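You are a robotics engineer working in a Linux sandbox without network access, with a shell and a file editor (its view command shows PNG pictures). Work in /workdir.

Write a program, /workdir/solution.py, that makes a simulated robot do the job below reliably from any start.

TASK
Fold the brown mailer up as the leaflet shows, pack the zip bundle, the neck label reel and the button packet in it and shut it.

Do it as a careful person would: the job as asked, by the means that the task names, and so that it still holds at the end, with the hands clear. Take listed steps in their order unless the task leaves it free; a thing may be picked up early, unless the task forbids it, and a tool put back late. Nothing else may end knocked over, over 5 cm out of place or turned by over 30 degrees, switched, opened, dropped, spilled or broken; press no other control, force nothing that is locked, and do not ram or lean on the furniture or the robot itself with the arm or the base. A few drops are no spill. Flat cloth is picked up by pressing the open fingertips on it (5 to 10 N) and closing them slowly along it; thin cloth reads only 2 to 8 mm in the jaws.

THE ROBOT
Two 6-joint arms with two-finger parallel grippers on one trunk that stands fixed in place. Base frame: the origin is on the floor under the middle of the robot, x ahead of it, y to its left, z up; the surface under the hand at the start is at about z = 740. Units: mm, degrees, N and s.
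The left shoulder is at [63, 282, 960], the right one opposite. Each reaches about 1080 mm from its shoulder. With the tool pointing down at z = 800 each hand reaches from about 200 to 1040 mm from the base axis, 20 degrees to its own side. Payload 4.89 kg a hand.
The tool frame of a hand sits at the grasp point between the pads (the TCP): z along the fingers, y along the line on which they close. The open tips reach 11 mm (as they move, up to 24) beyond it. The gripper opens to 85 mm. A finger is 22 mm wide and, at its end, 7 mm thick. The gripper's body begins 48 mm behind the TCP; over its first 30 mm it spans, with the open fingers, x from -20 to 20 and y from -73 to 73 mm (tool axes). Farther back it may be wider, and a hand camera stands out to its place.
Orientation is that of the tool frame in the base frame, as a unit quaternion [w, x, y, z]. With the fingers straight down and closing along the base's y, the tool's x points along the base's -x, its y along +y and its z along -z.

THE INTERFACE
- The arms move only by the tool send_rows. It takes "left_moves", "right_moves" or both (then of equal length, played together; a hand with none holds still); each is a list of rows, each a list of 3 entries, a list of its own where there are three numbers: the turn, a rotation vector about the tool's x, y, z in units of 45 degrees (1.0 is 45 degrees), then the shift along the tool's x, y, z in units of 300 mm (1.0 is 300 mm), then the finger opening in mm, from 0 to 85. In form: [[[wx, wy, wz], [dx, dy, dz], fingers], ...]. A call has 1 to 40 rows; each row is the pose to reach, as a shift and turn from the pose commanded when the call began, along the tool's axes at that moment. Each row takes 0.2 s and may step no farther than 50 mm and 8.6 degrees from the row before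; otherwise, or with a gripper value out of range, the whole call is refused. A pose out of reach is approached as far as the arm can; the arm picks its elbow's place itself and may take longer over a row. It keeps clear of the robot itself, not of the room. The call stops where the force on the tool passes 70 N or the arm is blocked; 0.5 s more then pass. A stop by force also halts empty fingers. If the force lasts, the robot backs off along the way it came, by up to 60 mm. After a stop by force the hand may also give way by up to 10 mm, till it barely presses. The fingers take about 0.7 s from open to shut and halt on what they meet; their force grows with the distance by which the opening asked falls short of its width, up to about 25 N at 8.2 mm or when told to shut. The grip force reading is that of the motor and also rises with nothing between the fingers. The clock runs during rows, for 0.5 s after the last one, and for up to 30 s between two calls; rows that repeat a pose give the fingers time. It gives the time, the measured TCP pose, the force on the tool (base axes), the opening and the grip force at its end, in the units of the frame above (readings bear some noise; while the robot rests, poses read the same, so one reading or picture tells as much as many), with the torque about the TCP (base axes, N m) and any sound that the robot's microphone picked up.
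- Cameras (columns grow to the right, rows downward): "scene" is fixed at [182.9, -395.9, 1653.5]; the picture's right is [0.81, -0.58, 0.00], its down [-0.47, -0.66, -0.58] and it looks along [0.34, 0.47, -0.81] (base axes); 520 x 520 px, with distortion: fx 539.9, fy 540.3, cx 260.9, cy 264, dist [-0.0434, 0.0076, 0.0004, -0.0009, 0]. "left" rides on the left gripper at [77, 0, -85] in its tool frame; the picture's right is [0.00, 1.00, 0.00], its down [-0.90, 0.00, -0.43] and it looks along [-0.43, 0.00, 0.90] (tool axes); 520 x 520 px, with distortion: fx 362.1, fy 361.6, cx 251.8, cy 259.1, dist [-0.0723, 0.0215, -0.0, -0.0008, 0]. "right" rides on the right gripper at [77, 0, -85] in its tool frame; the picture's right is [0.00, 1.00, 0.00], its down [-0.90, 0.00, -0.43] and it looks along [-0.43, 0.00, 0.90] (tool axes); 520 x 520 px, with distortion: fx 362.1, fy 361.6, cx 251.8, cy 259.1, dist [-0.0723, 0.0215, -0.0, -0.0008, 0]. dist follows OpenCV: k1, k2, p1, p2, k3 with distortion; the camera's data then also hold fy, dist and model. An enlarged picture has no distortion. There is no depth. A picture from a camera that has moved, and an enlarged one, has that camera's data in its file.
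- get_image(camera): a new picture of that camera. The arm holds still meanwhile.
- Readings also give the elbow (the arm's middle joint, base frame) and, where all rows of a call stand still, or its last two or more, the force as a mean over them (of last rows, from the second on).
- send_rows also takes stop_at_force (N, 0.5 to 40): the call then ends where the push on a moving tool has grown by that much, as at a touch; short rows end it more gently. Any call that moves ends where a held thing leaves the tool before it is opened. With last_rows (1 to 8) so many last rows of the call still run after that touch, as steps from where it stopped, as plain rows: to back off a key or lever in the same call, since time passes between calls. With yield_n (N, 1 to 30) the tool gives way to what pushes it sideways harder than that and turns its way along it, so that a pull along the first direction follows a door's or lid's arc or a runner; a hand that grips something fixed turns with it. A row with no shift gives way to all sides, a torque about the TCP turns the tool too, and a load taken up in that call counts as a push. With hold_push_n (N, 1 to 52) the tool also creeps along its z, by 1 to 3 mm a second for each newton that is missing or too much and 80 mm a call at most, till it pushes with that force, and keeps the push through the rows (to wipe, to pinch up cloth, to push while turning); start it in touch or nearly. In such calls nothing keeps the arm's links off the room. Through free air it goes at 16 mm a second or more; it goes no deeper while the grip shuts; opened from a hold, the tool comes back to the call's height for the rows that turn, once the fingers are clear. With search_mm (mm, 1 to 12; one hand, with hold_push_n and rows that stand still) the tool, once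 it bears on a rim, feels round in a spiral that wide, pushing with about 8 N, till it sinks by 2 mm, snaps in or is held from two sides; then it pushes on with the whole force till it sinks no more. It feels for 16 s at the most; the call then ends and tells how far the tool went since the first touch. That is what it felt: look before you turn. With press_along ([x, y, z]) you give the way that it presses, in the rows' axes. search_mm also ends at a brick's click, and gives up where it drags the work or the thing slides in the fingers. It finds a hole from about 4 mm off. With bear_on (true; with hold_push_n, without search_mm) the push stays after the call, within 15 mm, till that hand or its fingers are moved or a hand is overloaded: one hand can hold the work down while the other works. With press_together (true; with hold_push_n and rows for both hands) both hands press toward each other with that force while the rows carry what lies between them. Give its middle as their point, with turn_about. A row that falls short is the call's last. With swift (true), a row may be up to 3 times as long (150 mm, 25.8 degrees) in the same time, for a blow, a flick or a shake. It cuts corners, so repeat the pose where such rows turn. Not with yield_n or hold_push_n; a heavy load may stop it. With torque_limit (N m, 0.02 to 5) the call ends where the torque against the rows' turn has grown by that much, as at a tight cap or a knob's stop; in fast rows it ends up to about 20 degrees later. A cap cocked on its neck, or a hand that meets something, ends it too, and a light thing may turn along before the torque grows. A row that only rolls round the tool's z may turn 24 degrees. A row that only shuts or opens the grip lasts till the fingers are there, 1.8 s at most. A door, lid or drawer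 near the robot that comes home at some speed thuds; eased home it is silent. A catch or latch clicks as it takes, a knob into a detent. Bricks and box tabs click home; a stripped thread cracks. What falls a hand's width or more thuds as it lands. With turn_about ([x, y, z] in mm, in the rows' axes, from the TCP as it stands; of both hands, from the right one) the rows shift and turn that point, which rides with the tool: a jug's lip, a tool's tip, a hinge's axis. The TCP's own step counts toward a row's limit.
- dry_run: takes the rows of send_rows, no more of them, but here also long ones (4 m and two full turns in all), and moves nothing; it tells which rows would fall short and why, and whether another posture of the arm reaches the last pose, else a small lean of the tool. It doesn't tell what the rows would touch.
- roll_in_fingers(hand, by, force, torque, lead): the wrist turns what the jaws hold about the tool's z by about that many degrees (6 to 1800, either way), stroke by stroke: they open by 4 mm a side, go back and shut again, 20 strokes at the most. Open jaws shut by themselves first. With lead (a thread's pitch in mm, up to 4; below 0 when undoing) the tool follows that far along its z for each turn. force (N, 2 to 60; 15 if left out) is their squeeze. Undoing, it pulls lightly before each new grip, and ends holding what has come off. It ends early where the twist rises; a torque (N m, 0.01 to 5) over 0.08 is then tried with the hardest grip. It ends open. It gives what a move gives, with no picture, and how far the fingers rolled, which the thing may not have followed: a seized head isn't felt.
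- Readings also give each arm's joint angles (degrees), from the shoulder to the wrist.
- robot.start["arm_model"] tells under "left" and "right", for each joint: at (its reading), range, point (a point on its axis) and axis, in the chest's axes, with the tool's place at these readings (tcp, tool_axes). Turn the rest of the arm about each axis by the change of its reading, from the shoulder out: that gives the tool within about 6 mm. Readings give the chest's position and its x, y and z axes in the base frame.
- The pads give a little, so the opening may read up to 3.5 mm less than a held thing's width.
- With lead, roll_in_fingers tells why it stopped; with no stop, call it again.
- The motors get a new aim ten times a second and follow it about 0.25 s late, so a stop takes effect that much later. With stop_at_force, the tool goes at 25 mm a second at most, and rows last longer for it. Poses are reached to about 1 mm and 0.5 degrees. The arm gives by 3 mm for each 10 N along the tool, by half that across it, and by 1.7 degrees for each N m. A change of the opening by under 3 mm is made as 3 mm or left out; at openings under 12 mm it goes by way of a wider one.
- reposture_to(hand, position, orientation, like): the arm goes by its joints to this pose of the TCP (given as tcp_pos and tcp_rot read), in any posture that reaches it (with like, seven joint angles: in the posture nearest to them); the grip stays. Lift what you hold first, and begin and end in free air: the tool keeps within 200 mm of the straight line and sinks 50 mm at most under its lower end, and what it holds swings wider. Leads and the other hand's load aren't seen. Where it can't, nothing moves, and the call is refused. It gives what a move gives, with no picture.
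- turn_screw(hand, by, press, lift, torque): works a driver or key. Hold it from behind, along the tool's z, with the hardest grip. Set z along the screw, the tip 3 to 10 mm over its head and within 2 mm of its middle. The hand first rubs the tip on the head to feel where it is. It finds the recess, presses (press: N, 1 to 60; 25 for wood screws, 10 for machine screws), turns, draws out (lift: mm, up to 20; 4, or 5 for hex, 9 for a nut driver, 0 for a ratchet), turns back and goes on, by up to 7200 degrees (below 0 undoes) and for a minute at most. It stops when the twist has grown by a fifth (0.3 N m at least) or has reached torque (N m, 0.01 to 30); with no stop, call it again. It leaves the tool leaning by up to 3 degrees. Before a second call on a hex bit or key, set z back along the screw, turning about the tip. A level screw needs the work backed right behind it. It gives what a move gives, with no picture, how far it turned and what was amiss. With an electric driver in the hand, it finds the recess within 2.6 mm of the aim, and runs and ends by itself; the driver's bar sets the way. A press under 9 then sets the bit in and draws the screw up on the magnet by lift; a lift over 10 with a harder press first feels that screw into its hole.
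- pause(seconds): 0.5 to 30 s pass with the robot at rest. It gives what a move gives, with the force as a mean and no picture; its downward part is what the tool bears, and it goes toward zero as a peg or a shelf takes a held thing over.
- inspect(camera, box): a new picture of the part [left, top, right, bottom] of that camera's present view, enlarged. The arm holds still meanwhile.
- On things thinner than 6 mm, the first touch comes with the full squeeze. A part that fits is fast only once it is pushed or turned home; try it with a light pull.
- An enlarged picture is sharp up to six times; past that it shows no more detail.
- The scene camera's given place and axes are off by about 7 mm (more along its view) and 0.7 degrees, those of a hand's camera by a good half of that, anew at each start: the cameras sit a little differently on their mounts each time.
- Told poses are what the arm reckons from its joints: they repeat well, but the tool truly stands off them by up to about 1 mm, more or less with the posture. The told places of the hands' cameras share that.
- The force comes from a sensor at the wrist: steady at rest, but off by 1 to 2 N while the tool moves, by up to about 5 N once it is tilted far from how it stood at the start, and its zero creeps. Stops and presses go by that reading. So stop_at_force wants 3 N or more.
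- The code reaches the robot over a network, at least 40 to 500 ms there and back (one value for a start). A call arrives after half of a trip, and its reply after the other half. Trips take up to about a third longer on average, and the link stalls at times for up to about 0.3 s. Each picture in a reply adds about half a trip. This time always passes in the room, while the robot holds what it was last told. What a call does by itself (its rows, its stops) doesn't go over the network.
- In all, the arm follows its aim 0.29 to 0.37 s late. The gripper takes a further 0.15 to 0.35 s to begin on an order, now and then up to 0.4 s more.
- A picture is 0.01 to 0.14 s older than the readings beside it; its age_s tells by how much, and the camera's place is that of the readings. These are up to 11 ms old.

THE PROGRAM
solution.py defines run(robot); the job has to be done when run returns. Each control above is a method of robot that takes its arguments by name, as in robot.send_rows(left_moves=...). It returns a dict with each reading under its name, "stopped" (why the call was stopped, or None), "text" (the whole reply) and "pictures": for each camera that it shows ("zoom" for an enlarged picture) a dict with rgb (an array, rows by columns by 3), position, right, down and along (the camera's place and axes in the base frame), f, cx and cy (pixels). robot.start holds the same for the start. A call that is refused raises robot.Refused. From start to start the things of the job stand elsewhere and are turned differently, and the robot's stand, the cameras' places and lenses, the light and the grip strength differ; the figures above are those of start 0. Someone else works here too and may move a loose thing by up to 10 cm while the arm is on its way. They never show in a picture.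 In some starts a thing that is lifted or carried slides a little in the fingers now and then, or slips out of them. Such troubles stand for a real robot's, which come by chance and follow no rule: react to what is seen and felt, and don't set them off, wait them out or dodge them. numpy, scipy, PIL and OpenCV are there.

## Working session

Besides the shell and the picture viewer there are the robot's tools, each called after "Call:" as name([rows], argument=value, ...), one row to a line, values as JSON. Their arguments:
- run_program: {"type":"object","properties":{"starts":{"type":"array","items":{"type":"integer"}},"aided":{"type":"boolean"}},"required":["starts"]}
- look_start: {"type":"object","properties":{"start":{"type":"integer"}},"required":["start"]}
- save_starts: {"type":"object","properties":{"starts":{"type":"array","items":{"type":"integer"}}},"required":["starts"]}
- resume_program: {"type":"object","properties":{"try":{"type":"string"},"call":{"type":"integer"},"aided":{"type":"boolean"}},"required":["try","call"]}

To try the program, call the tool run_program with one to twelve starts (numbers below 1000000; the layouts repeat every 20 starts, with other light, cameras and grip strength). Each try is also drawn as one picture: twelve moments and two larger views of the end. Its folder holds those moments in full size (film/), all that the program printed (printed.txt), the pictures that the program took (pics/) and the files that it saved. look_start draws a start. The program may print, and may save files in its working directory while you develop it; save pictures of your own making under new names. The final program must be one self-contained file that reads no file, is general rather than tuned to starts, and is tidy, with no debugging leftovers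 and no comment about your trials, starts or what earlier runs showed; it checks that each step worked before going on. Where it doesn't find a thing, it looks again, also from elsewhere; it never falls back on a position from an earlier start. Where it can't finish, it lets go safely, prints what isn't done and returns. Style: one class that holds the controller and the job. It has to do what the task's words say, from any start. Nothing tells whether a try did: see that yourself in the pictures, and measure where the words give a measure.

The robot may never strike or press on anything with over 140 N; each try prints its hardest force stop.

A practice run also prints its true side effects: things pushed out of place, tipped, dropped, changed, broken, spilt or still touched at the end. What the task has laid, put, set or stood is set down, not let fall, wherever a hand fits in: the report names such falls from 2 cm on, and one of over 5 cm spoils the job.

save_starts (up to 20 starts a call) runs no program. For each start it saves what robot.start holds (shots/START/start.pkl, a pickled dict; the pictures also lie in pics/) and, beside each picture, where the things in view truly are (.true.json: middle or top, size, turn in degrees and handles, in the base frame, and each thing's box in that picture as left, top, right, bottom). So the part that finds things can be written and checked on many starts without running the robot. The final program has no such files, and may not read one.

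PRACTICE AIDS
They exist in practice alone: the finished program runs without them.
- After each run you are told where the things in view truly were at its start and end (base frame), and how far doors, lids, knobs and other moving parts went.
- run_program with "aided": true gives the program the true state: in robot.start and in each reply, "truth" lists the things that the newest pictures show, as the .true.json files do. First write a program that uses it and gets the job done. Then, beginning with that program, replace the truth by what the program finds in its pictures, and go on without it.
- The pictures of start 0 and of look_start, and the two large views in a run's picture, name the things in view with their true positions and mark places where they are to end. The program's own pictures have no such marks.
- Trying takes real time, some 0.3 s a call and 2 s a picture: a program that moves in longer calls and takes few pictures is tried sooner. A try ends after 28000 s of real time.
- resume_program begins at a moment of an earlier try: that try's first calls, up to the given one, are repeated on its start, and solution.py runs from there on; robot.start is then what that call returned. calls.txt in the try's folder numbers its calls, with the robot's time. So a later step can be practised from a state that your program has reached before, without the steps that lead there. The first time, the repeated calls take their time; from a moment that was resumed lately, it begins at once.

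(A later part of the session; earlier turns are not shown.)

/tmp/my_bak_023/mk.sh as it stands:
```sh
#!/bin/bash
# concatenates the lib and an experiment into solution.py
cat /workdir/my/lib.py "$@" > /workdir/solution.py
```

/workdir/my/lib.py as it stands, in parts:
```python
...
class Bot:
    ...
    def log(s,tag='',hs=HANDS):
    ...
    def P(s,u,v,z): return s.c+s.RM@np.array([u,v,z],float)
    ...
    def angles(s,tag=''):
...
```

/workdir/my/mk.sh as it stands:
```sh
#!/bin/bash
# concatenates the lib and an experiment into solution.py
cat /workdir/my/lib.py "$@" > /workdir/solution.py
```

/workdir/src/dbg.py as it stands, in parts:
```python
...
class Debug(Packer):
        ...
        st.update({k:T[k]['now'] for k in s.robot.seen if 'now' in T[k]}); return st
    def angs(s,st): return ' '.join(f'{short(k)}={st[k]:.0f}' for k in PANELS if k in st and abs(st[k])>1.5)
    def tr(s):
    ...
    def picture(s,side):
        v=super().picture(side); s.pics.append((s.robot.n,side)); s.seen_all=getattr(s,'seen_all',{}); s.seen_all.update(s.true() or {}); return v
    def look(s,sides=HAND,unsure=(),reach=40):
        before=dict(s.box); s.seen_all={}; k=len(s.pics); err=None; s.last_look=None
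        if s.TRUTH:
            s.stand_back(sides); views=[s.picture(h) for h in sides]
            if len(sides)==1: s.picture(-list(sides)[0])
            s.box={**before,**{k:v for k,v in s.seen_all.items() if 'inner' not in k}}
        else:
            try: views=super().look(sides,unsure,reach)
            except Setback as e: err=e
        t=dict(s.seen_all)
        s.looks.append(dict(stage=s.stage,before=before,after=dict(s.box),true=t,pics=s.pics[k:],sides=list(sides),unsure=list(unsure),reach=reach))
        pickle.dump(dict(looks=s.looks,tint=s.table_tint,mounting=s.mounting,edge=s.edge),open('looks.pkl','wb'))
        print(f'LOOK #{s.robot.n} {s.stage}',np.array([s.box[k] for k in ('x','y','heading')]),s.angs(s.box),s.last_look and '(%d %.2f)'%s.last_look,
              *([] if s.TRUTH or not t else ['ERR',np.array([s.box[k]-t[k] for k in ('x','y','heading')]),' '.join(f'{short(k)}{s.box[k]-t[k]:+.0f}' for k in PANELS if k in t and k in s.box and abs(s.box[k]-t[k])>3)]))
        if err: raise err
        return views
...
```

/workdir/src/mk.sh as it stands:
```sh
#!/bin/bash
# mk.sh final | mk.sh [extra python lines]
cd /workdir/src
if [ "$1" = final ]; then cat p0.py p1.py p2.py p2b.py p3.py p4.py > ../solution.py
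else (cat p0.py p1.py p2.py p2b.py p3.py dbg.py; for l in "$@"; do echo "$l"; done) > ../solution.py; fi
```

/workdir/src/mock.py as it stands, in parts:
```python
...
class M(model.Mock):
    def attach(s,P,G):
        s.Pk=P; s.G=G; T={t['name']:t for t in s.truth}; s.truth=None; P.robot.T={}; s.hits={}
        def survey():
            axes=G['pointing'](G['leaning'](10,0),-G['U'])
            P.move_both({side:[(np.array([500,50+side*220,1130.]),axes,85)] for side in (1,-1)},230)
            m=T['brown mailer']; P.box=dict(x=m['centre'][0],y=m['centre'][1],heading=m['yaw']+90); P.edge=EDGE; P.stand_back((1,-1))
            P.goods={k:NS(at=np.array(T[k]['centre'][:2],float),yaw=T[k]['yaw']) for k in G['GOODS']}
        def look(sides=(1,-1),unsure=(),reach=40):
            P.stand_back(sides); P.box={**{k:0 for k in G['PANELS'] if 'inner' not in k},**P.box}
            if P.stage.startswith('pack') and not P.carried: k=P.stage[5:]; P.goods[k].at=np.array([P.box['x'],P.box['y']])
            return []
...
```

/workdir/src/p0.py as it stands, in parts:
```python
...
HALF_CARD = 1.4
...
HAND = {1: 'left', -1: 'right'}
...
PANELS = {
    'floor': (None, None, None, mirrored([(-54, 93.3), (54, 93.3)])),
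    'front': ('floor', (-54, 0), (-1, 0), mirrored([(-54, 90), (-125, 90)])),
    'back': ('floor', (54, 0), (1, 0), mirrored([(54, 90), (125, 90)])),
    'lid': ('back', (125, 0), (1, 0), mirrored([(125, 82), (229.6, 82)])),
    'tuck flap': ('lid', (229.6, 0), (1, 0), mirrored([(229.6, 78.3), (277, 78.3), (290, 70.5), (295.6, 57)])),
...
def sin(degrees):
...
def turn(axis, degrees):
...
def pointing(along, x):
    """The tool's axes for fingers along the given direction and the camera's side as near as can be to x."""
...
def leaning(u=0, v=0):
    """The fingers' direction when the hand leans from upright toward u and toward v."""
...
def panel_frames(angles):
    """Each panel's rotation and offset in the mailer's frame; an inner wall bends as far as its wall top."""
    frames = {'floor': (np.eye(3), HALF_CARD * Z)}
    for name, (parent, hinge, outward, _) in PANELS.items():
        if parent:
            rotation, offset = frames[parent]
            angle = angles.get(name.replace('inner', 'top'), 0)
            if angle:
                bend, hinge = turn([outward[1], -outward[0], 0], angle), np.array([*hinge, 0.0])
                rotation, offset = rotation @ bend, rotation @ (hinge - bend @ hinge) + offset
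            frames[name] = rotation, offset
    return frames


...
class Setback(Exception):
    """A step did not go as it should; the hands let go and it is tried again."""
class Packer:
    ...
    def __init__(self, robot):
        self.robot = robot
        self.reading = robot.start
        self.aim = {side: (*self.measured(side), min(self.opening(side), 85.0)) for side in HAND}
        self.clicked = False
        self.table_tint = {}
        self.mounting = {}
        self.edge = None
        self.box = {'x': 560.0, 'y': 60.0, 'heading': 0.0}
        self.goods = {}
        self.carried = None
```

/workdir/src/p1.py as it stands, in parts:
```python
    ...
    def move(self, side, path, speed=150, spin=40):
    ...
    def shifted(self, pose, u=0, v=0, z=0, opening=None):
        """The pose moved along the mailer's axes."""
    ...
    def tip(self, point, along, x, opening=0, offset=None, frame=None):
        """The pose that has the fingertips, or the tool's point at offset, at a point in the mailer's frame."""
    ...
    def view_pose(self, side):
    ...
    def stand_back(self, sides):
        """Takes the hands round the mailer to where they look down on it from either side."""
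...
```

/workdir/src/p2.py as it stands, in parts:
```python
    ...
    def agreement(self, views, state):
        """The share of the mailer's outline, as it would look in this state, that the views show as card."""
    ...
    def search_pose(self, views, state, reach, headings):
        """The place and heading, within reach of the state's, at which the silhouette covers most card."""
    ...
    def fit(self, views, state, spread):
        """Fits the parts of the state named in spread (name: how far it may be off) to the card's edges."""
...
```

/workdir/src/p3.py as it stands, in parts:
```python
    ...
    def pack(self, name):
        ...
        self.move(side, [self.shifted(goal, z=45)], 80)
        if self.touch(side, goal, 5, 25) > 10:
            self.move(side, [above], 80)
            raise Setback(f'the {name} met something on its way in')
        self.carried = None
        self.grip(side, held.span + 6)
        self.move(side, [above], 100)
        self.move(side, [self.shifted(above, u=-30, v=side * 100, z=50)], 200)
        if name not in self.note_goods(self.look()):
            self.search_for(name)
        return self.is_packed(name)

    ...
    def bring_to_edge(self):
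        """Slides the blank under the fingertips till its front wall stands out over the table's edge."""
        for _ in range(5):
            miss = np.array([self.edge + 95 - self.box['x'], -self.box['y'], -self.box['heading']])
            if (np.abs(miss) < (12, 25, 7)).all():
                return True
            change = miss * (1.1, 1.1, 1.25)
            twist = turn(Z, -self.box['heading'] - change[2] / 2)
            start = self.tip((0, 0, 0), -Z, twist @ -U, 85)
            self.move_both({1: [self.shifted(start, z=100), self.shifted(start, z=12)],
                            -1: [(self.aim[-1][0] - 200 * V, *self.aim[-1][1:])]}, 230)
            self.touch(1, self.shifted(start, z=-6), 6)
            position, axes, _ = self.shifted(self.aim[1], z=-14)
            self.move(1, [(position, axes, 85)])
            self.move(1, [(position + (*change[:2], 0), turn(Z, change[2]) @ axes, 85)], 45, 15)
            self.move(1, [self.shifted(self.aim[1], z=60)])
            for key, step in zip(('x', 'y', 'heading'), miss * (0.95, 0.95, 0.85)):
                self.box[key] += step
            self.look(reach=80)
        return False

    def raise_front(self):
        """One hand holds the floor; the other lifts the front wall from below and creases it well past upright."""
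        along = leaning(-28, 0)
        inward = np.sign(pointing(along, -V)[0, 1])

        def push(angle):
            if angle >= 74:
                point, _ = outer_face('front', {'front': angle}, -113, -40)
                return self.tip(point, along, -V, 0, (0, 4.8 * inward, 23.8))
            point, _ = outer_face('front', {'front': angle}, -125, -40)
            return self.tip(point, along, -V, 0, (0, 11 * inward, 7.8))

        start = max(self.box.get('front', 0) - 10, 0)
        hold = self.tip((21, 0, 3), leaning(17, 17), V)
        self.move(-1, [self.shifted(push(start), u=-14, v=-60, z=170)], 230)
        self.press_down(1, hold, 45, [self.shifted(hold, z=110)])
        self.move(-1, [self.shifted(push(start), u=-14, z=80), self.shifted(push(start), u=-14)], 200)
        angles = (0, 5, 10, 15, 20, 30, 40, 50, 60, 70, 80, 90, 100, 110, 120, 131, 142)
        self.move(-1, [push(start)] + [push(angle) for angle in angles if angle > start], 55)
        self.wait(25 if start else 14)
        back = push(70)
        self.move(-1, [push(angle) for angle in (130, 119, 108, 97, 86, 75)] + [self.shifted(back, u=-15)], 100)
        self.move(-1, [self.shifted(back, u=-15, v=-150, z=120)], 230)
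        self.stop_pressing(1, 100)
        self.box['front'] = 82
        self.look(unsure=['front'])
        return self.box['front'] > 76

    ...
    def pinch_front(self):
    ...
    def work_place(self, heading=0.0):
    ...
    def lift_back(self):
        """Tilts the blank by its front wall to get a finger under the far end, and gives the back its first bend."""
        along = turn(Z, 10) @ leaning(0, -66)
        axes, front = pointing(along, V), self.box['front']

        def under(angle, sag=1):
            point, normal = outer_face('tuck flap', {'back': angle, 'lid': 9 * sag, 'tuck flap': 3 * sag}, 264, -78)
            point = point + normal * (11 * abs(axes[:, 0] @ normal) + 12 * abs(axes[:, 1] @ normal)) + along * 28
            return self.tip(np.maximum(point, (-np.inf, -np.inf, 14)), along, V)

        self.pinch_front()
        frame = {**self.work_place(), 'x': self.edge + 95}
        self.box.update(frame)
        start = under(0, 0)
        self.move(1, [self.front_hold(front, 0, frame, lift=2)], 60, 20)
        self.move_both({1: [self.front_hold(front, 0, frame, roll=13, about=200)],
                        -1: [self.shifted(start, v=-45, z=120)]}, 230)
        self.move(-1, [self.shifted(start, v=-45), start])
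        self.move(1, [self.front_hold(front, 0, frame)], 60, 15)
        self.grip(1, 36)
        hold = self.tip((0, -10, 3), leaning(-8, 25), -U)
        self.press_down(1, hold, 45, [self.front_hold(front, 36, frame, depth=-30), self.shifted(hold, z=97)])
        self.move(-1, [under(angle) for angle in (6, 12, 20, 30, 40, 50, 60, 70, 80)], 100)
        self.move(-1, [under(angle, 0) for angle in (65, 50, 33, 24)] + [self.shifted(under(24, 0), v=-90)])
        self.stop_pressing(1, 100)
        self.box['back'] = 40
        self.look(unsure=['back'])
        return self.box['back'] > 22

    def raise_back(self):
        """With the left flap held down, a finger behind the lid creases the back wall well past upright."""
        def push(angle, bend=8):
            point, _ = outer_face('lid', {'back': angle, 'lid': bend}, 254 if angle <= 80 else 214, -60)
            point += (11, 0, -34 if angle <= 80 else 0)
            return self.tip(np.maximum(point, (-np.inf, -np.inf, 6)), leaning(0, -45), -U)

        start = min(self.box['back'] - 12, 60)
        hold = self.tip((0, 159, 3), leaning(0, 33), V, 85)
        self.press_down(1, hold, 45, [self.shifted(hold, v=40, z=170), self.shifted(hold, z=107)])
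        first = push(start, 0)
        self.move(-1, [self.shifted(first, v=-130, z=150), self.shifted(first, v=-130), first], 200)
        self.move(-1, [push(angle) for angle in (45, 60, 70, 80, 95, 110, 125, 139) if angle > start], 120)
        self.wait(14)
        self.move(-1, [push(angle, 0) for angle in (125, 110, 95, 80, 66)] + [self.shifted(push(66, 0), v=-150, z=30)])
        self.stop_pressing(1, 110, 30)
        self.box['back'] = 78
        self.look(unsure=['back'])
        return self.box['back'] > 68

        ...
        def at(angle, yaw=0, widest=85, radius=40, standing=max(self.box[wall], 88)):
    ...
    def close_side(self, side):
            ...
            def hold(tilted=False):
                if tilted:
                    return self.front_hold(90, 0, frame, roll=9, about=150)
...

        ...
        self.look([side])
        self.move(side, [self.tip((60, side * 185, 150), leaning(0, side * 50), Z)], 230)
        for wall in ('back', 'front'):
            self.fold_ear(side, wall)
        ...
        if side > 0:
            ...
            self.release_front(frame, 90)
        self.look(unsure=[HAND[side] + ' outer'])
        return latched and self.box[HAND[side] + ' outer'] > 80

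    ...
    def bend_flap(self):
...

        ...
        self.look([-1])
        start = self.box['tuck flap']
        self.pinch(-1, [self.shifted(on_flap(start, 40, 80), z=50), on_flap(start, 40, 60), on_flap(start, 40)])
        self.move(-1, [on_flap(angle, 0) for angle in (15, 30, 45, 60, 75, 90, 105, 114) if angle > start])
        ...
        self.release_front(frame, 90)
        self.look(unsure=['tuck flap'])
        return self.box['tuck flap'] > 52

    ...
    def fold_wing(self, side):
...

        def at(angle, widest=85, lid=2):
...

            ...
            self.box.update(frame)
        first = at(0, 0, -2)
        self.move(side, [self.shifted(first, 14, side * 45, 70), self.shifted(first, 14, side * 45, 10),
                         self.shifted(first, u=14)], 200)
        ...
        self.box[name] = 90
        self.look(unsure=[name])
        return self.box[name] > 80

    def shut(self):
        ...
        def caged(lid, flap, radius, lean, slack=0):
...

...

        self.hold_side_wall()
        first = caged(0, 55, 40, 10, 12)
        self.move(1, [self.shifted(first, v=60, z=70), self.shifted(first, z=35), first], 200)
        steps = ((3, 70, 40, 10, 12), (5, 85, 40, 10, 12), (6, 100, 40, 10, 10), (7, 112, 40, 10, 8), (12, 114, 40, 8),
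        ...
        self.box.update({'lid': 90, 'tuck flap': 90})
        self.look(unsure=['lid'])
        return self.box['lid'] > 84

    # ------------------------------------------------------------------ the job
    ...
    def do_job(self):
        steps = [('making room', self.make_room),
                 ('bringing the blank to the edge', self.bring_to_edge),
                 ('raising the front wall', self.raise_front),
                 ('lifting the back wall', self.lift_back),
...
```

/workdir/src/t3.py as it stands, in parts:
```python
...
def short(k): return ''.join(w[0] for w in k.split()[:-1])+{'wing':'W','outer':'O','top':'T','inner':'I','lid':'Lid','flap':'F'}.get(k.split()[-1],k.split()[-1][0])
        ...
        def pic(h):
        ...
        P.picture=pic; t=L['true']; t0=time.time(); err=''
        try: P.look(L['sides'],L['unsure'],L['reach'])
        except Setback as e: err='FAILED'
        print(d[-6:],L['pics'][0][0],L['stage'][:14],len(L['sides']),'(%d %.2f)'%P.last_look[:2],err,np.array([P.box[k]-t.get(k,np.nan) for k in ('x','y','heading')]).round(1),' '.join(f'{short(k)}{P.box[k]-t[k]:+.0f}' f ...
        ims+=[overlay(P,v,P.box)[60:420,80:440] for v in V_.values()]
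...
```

```bash
cd /workdir/src && python3 - <<'E'
def edit(fn,pairs):
    s=open(fn).read()
    for a,b in pairs:
        assert s.count(a)==1,(a,s.count(a))
        s=s.replace(a,b)
    open(fn,'w').write(s)
edit('p0.py',[('''    frames = {'floor': (np.eye(3), HALF_CARD * Z)}
''','''    rocked, pivot = turn(V, angles.get('rocked', 0)), 54 * U
    frames = {'floor': (rocked, pivot - rocked @ pivot + HALF_CARD * Z)}
'''),
('''            angle = angles.get(name.replace('inner', 'top'), 0)
''','''            angle = angles.get(name.replace('inner', 'top'), 0) + angles.get('rocked', 0) * (name == 'back')
'''),
('''    """Each panel's rotation and offset in the mailer's frame; an inner wall bends as far as its wall top."""
''','''    """Each panel's rotation and offset in the mailer's frame.

    An inner wall bends as far as its wall top.  'rocked' is how far the lid's weight has tipped the floor up.
    """
'''),
("        self.goods = {}\n","        self.unsure = []\n        self.goods = {}\n")])
s=open('p2b.py').read()
a=s.index('    def look('); b=s.index('    def survey(')
s=s[:a]+'''    def low_view(self):
        """A picture from low on the left, in which a lid that gapes shows above the side wall."""
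        self.move(1, [self.tip((15, 190, 290), leaning(0, 25), V, 85), self.tip((15, 170, 170), leaning(0, 40), V, 85)])
        view = self.picture(1)
        self.move(1, [self.tip((15, 190, 290), leaning(0, 25), V, 85), self.view_pose(1)])
        return view

    def look(self, sides=HAND, reach=40, low=False):
        """Measures where the mailer is and how its panels stand; those that were worked on may be at any angle."""
        for wide in (False, True, False):
            self.stand_back(sides)
            views = [self.picture(side) for side in sides]
            headings = range(-180, 180, 6) if wide else np.linspace(-reach / 5, reach / 5, int(reach / 8) * 2 + 1)
            state = self.search_pose(views, self.box, 200 if wide else reach, headings)
            if low:
                views.append(self.low_view())
            spread = {'x': 20, 'y': 20, 'heading': 8}
            for _ in range(2 if self.unsure else 0):
                state, _ = self.fit(views, state, spread)
                for name in self.unsure:
                    expected = self.box.get(name, 0)
                    state = max(({**state, name: angle} for angle in (expected, *range(0, 116, 5))),
                                key=lambda trial: self.agreement(views, trial)[0] - 4 * abs(trial[name] - expected))
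            spread.update({name: 6 for name in (*PANELS, *self.unsure) if name != 'floor' and 'inner' not in name})
            state, support = self.fit(views, state, spread)
            self.last_look = support, self.agreement(views, state)[1]
            if support > 40 * len(views) and self.agreement(views, state)[1] > 0.9:
                self.box = state
                if not wide:
                    self.unsure = []
                    return views
        raise Setback('the mailer was not found as it should be')

'''+s[b:]
open('p2b.py','w').write(s)
edit('p3.py',[
('''            miss = np.array([self.edge + 95 - self.box['x'], -self.box['y'], -self.box['heading']])
            if (np.abs(miss) < (12, 25, 7)).all():
                return True
''','''            miss = np.array([max(self.edge + 95, 394) - self.box['x'], -self.box['y'], -self.box['heading']])
            overhang = self.edge + 125 - self.box['x'] - 40 * sin(self.box['heading'])
            if 14 < overhang < min(42, self.edge - 262) and (np.abs(miss[1:]) < (25, 7)).all():
                return True
'''),
('''        along = leaning(-28, 0)
        inward = np.sign(pointing(along, -V)[0, 1])

        def push(angle):
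            if angle >= 74:
''','''        def push(angle, lean=28):
            along = leaning(-lean, 0)
            inward = np.sign(pointing(along, -V)[0, 1])
            if angle >= 74:
'''),
('''        start = max(self.box.get('front', 0) - 10, 0)
''','''        start = max(self.box.get('front', 0) - 10, 0)
        if not start and not self.bring_to_edge():
            return False
        ready = self.shifted(push(start, 12), u=-10)
'''),
('''        self.move(-1, [self.shifted(push(start), u=-14, v=-60, z=170)], 230)
''','''        self.move(-1, [self.shifted(ready, u=-25, v=-60, z=170)], 230)
'''),
('''        self.move(-1, [self.shifted(push(start), u=-14, z=80), self.shifted(push(start), u=-14)], 200)
''','''        self.unsure = ['front']
        self.move(-1, [self.shifted(ready, u=-20, z=90), self.shifted(ready, z=30), ready], 200)
'''),
("        self.look(unsure=['front'])\n","        self.look()\n"),
('''        self.pinch_front()
        frame = {**self.work_place(), 'x': self.edge + 95}
''','''        self.unsure = ['back', 'rocked']
        self.pinch_front()
        frame = {**self.work_place(), 'x': self.edge + 95}
'''),
('''        self.box['back'] = 40
        self.look(unsure=['back'])
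        return self.box['back'] > 22
''','''        self.box.update(back=0, rocked=30)
        self.look()
        return self.box['back'] + self.box['rocked'] > 20
'''),
('''        start = min(self.box['back'] - 12, 60)
''','''        self.box['back'] += self.box.pop('rocked', 0)
        self.unsure = ['back', 'rocked']
        start = min(self.box['back'] - 13, 60)
'''),
('''        self.look(unsure=['back'])
        return self.box['back'] > 68
''','''        self.look()
        return self.box['back'] > 68 and self.box.pop('rocked') < 6
'''),
('''        self.move(side, [self.tip((60, side * 185, 150), leaning(0, side * 50), Z)], 230)
''','''        self.unsure = [HAND[side] + ' outer', HAND[side] + ' top']
        self.move(side, [self.tip((60, side * 185, 150), leaning(0, side * 50), Z)], 230)
'''),
("        self.look(unsure=[HAND[side] + ' outer'])\n","        self.look()\n"),
('''        start = self.box['tuck flap']
''','''        start, self.unsure = self.box['tuck flap'], ['tuck flap']
'''),
("        self.look(unsure=['tuck flap'])\n","        self.look()\n"),
('''        first = at(0, 0, -2)
''','''        first, self.unsure = at(0, 0, -2), [name]
'''),
("        self.look(unsure=[name])\n","        self.look()\n"),
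('''        first = caged(0, 55, 40, 10, 12)
''','''        first, self.unsure = caged(0, 55, 40, 10, 12), ['lid', 'tuck flap']
'''),
('''        self.look(unsure=['lid'])
        return self.box['lid'] > 84
''','''        self.look(low=True)
        return self.box['lid'] > 85 and self.box['tuck flap'] > 80
'''),
("""                 ('bringing the blank to the edge', self.bring_to_edge),
""",""),
])
edit('dbg.py',[("def look(s,sides=HAND,unsure=(),reach=40):","def look(s,sides=HAND,reach=40,low=False):\n        unsure=list(s.unsure)"),("super().look(sides,unsure,reach)","super().look(sides,reach,low)"),("reach=reach))","reach=reach,low=low))"),
("for k in PANELS if k in st and abs(st[k])>1.5)","for k in (*PANELS,'rocked') if k in st and abs(st[k])>1.5)")])
edit('mock.py',[("def look(sides=(1,-1),unsure=(),reach=40):\n            P.stand_back(sides);","def look(sides=(1,-1),reach=40,low=False):\n            P.stand_back(sides); low and P.low_view(); P.box.setdefault('rocked',0);")])
edit('t3.py',[("try: P.look(L['sides'],L['unsure'],L['reach'])","P.unsure=L['unsure']+(['rocked'] if L['unsure']==['back'] else []); P.low_view=lambda:(F.update({1:FN[L['pics'][2][0]]}),pic(1))[1]\n        if L['stage']=='lift_back' and 'rocked' not in P.box: P.box.update(back=0,rocked=30)\n        try: P.look(L['sides'],L['reach'],L.get('low',False))"),
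("f'{time.time()-t0:.1f}s')","*[f'{short(k)}={P.box[k]:.0f}' for k in L['unsure']+['rocked'] if k in P.box])")])
E
./mk.sh; python3 t3.py 026_3 026_16 | grep -v pack; python3 mock.py 16 298; python3 mock.py 3 452
```

```text
start3 28 make_room 2 (496 0.99)  [ 0.5  1.6 -0.3] lT+3
start3 37 bring_to_edge 2 (472 0.99)  [1.2 1.6 0.1] 
start3 50 raise_front 2 (496 0.99)  [0.8 1.3 0.2]  f=82
start3 66 lift_back 2 (565 0.99)  [-7.4  0.8  0.5] f-3 b=0 r=32
start3 77 raise_back 2 (447 0.99)  [0.  0.8 0.4]  b=78 r=-1
start3 83 close_side 1 1 (170 0.99)  [1.  0.8 0.6] 
start3 122 close_side 1 2 (347 0.98)  [0.5 1.1 0.1]  lO=89
start3 128 close_side -1 1 (176 0.99)  [1.1 0.6 0. ] 
start3 168 close_side -1 2 (327 0.98)  [0.9 1.7 0.2]  rO=88
start3 254 bend_flap 1 (170 0.98)  [ 1.2  1.2 -0. ] 
start3 268 bend_flap 2 (328 0.97)  [0.5 0.9 0.4]  tF=63
start3 280 fold_wing -1 2 (333 0.97)  [0.7 0.9 0.1]  rW=89
start3 291 fold_wing 1 2 (360 0.97)  [0.4 1.1 0.2]  lW=90
start3 308 shut 2 (274 0.99)  [0.6 1.1 0.2]  Lid=89
tart16 28 make_room 2 (504 0.99)  [ 0.8 -0.9  0. ] 
tart16 37 bring_to_edge 2 (482 0.99)  [ 1.1 -0.6  0.4] 
tart16 50 raise_front 2 (483 0.99)  [ 1.  -1.1  0.3] 
tart16 63 raise_front 2 (488 0.98)  [ 0.6 -0.8  0.2] 
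tart16 76 raise_front 2 (490 0.99)  [ 1.  -0.9  0.2] rT+3 f=83
tart16 92 lift_back 2 (566 0.99)  [-6.8 -1.3  0.2] f-3 b=1 r=31
tart16 103 raise_back 2 (449 0.99)  [ 0.6 -1.4  0.3]  b=79 r=-0
tart16 109 close_side 1 1 (171 0.99)  [ 1.2 -1.5  0.2] 
tart16 148 close_side 1 2 (351 0.99)  [ 0.8 -1.5 -0.1]  lO=88
tart16 154 close_side -1 1 (165 0.99)  [ 0.9 -1.9 -0.1] 
tart16 193 close_side -1 2 (331 0.98)  [ 1.8 -0.6  0.3]  rO=88
tart16 259 bend_flap 1 (150 0.98)  [ 1.4 -1.2 -0.2] 
tart16 273 bend_flap 2 (340 0.97)  [ 1.7 -0.7  0.4]  tF=63
tart16 285 fold_wing -1 2 (345 0.97)  [ 1.3 -0.9  0.1]  rW=89
tart16 296 fold_wing 1 2 (340 0.98)  [ 1.8 -1.2  0.3]  lW=90
tart16 314 shut 2 (281 0.99)  [ 0.8 -0.9  0.2]  Lid=89
The mailer is packed and shut.
raise_front           chest    17.5 call 33 right raise_front:793
raise_front           beam      5.8 call 33 right raise_front:793
raise_front           gap      28.7 call 33 lknu--grip raise_front:793
close_side 1          lim       8.9 call 71 left j2 fold_ear:913
close_side 1          sing      0.3 call 76 right roll_wall:947
close_side -1         lim       9.6 call 112 right j2 fold_ear:913
close_side -1         gap      26.0 call 124 lplug-grip roll_wall:955
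time 573 calls 240
The mailer is packed and shut.
raise_front           gap      28.7 call 33 lknu--grip raise_front:793
close_side 1          sing      0.3 call 76 right roll_wall:947
close_side -1         gap      26.0 call 124 lplug-grip roll_wall:955
time 574 calls 240
```

```bash
cd /workdir/src && ./mk.sh
cat > ../my/sum.sh <<'E'
#!/bin/bash
# sum.sh RUN : short summary of the logs
for d in /workdir/runs/$1_start*; do echo "=== ${d##*_} $(grep -m1 -o 'edge .*' $d/log.txt) $(grep '^==' $d/log.txt | tail -1 | cut -d' ' -f2-5) | $(tail -1 $d/log.txt | cut -c1-90)"
grep "Setback\|False\|Giving\|Error\|STOP [^t]" $d/log.txt | grep -v "left the tool" | cut -c1-170; done
E
chmod +x ../my/sum.sh
```

```text
(no output)
```

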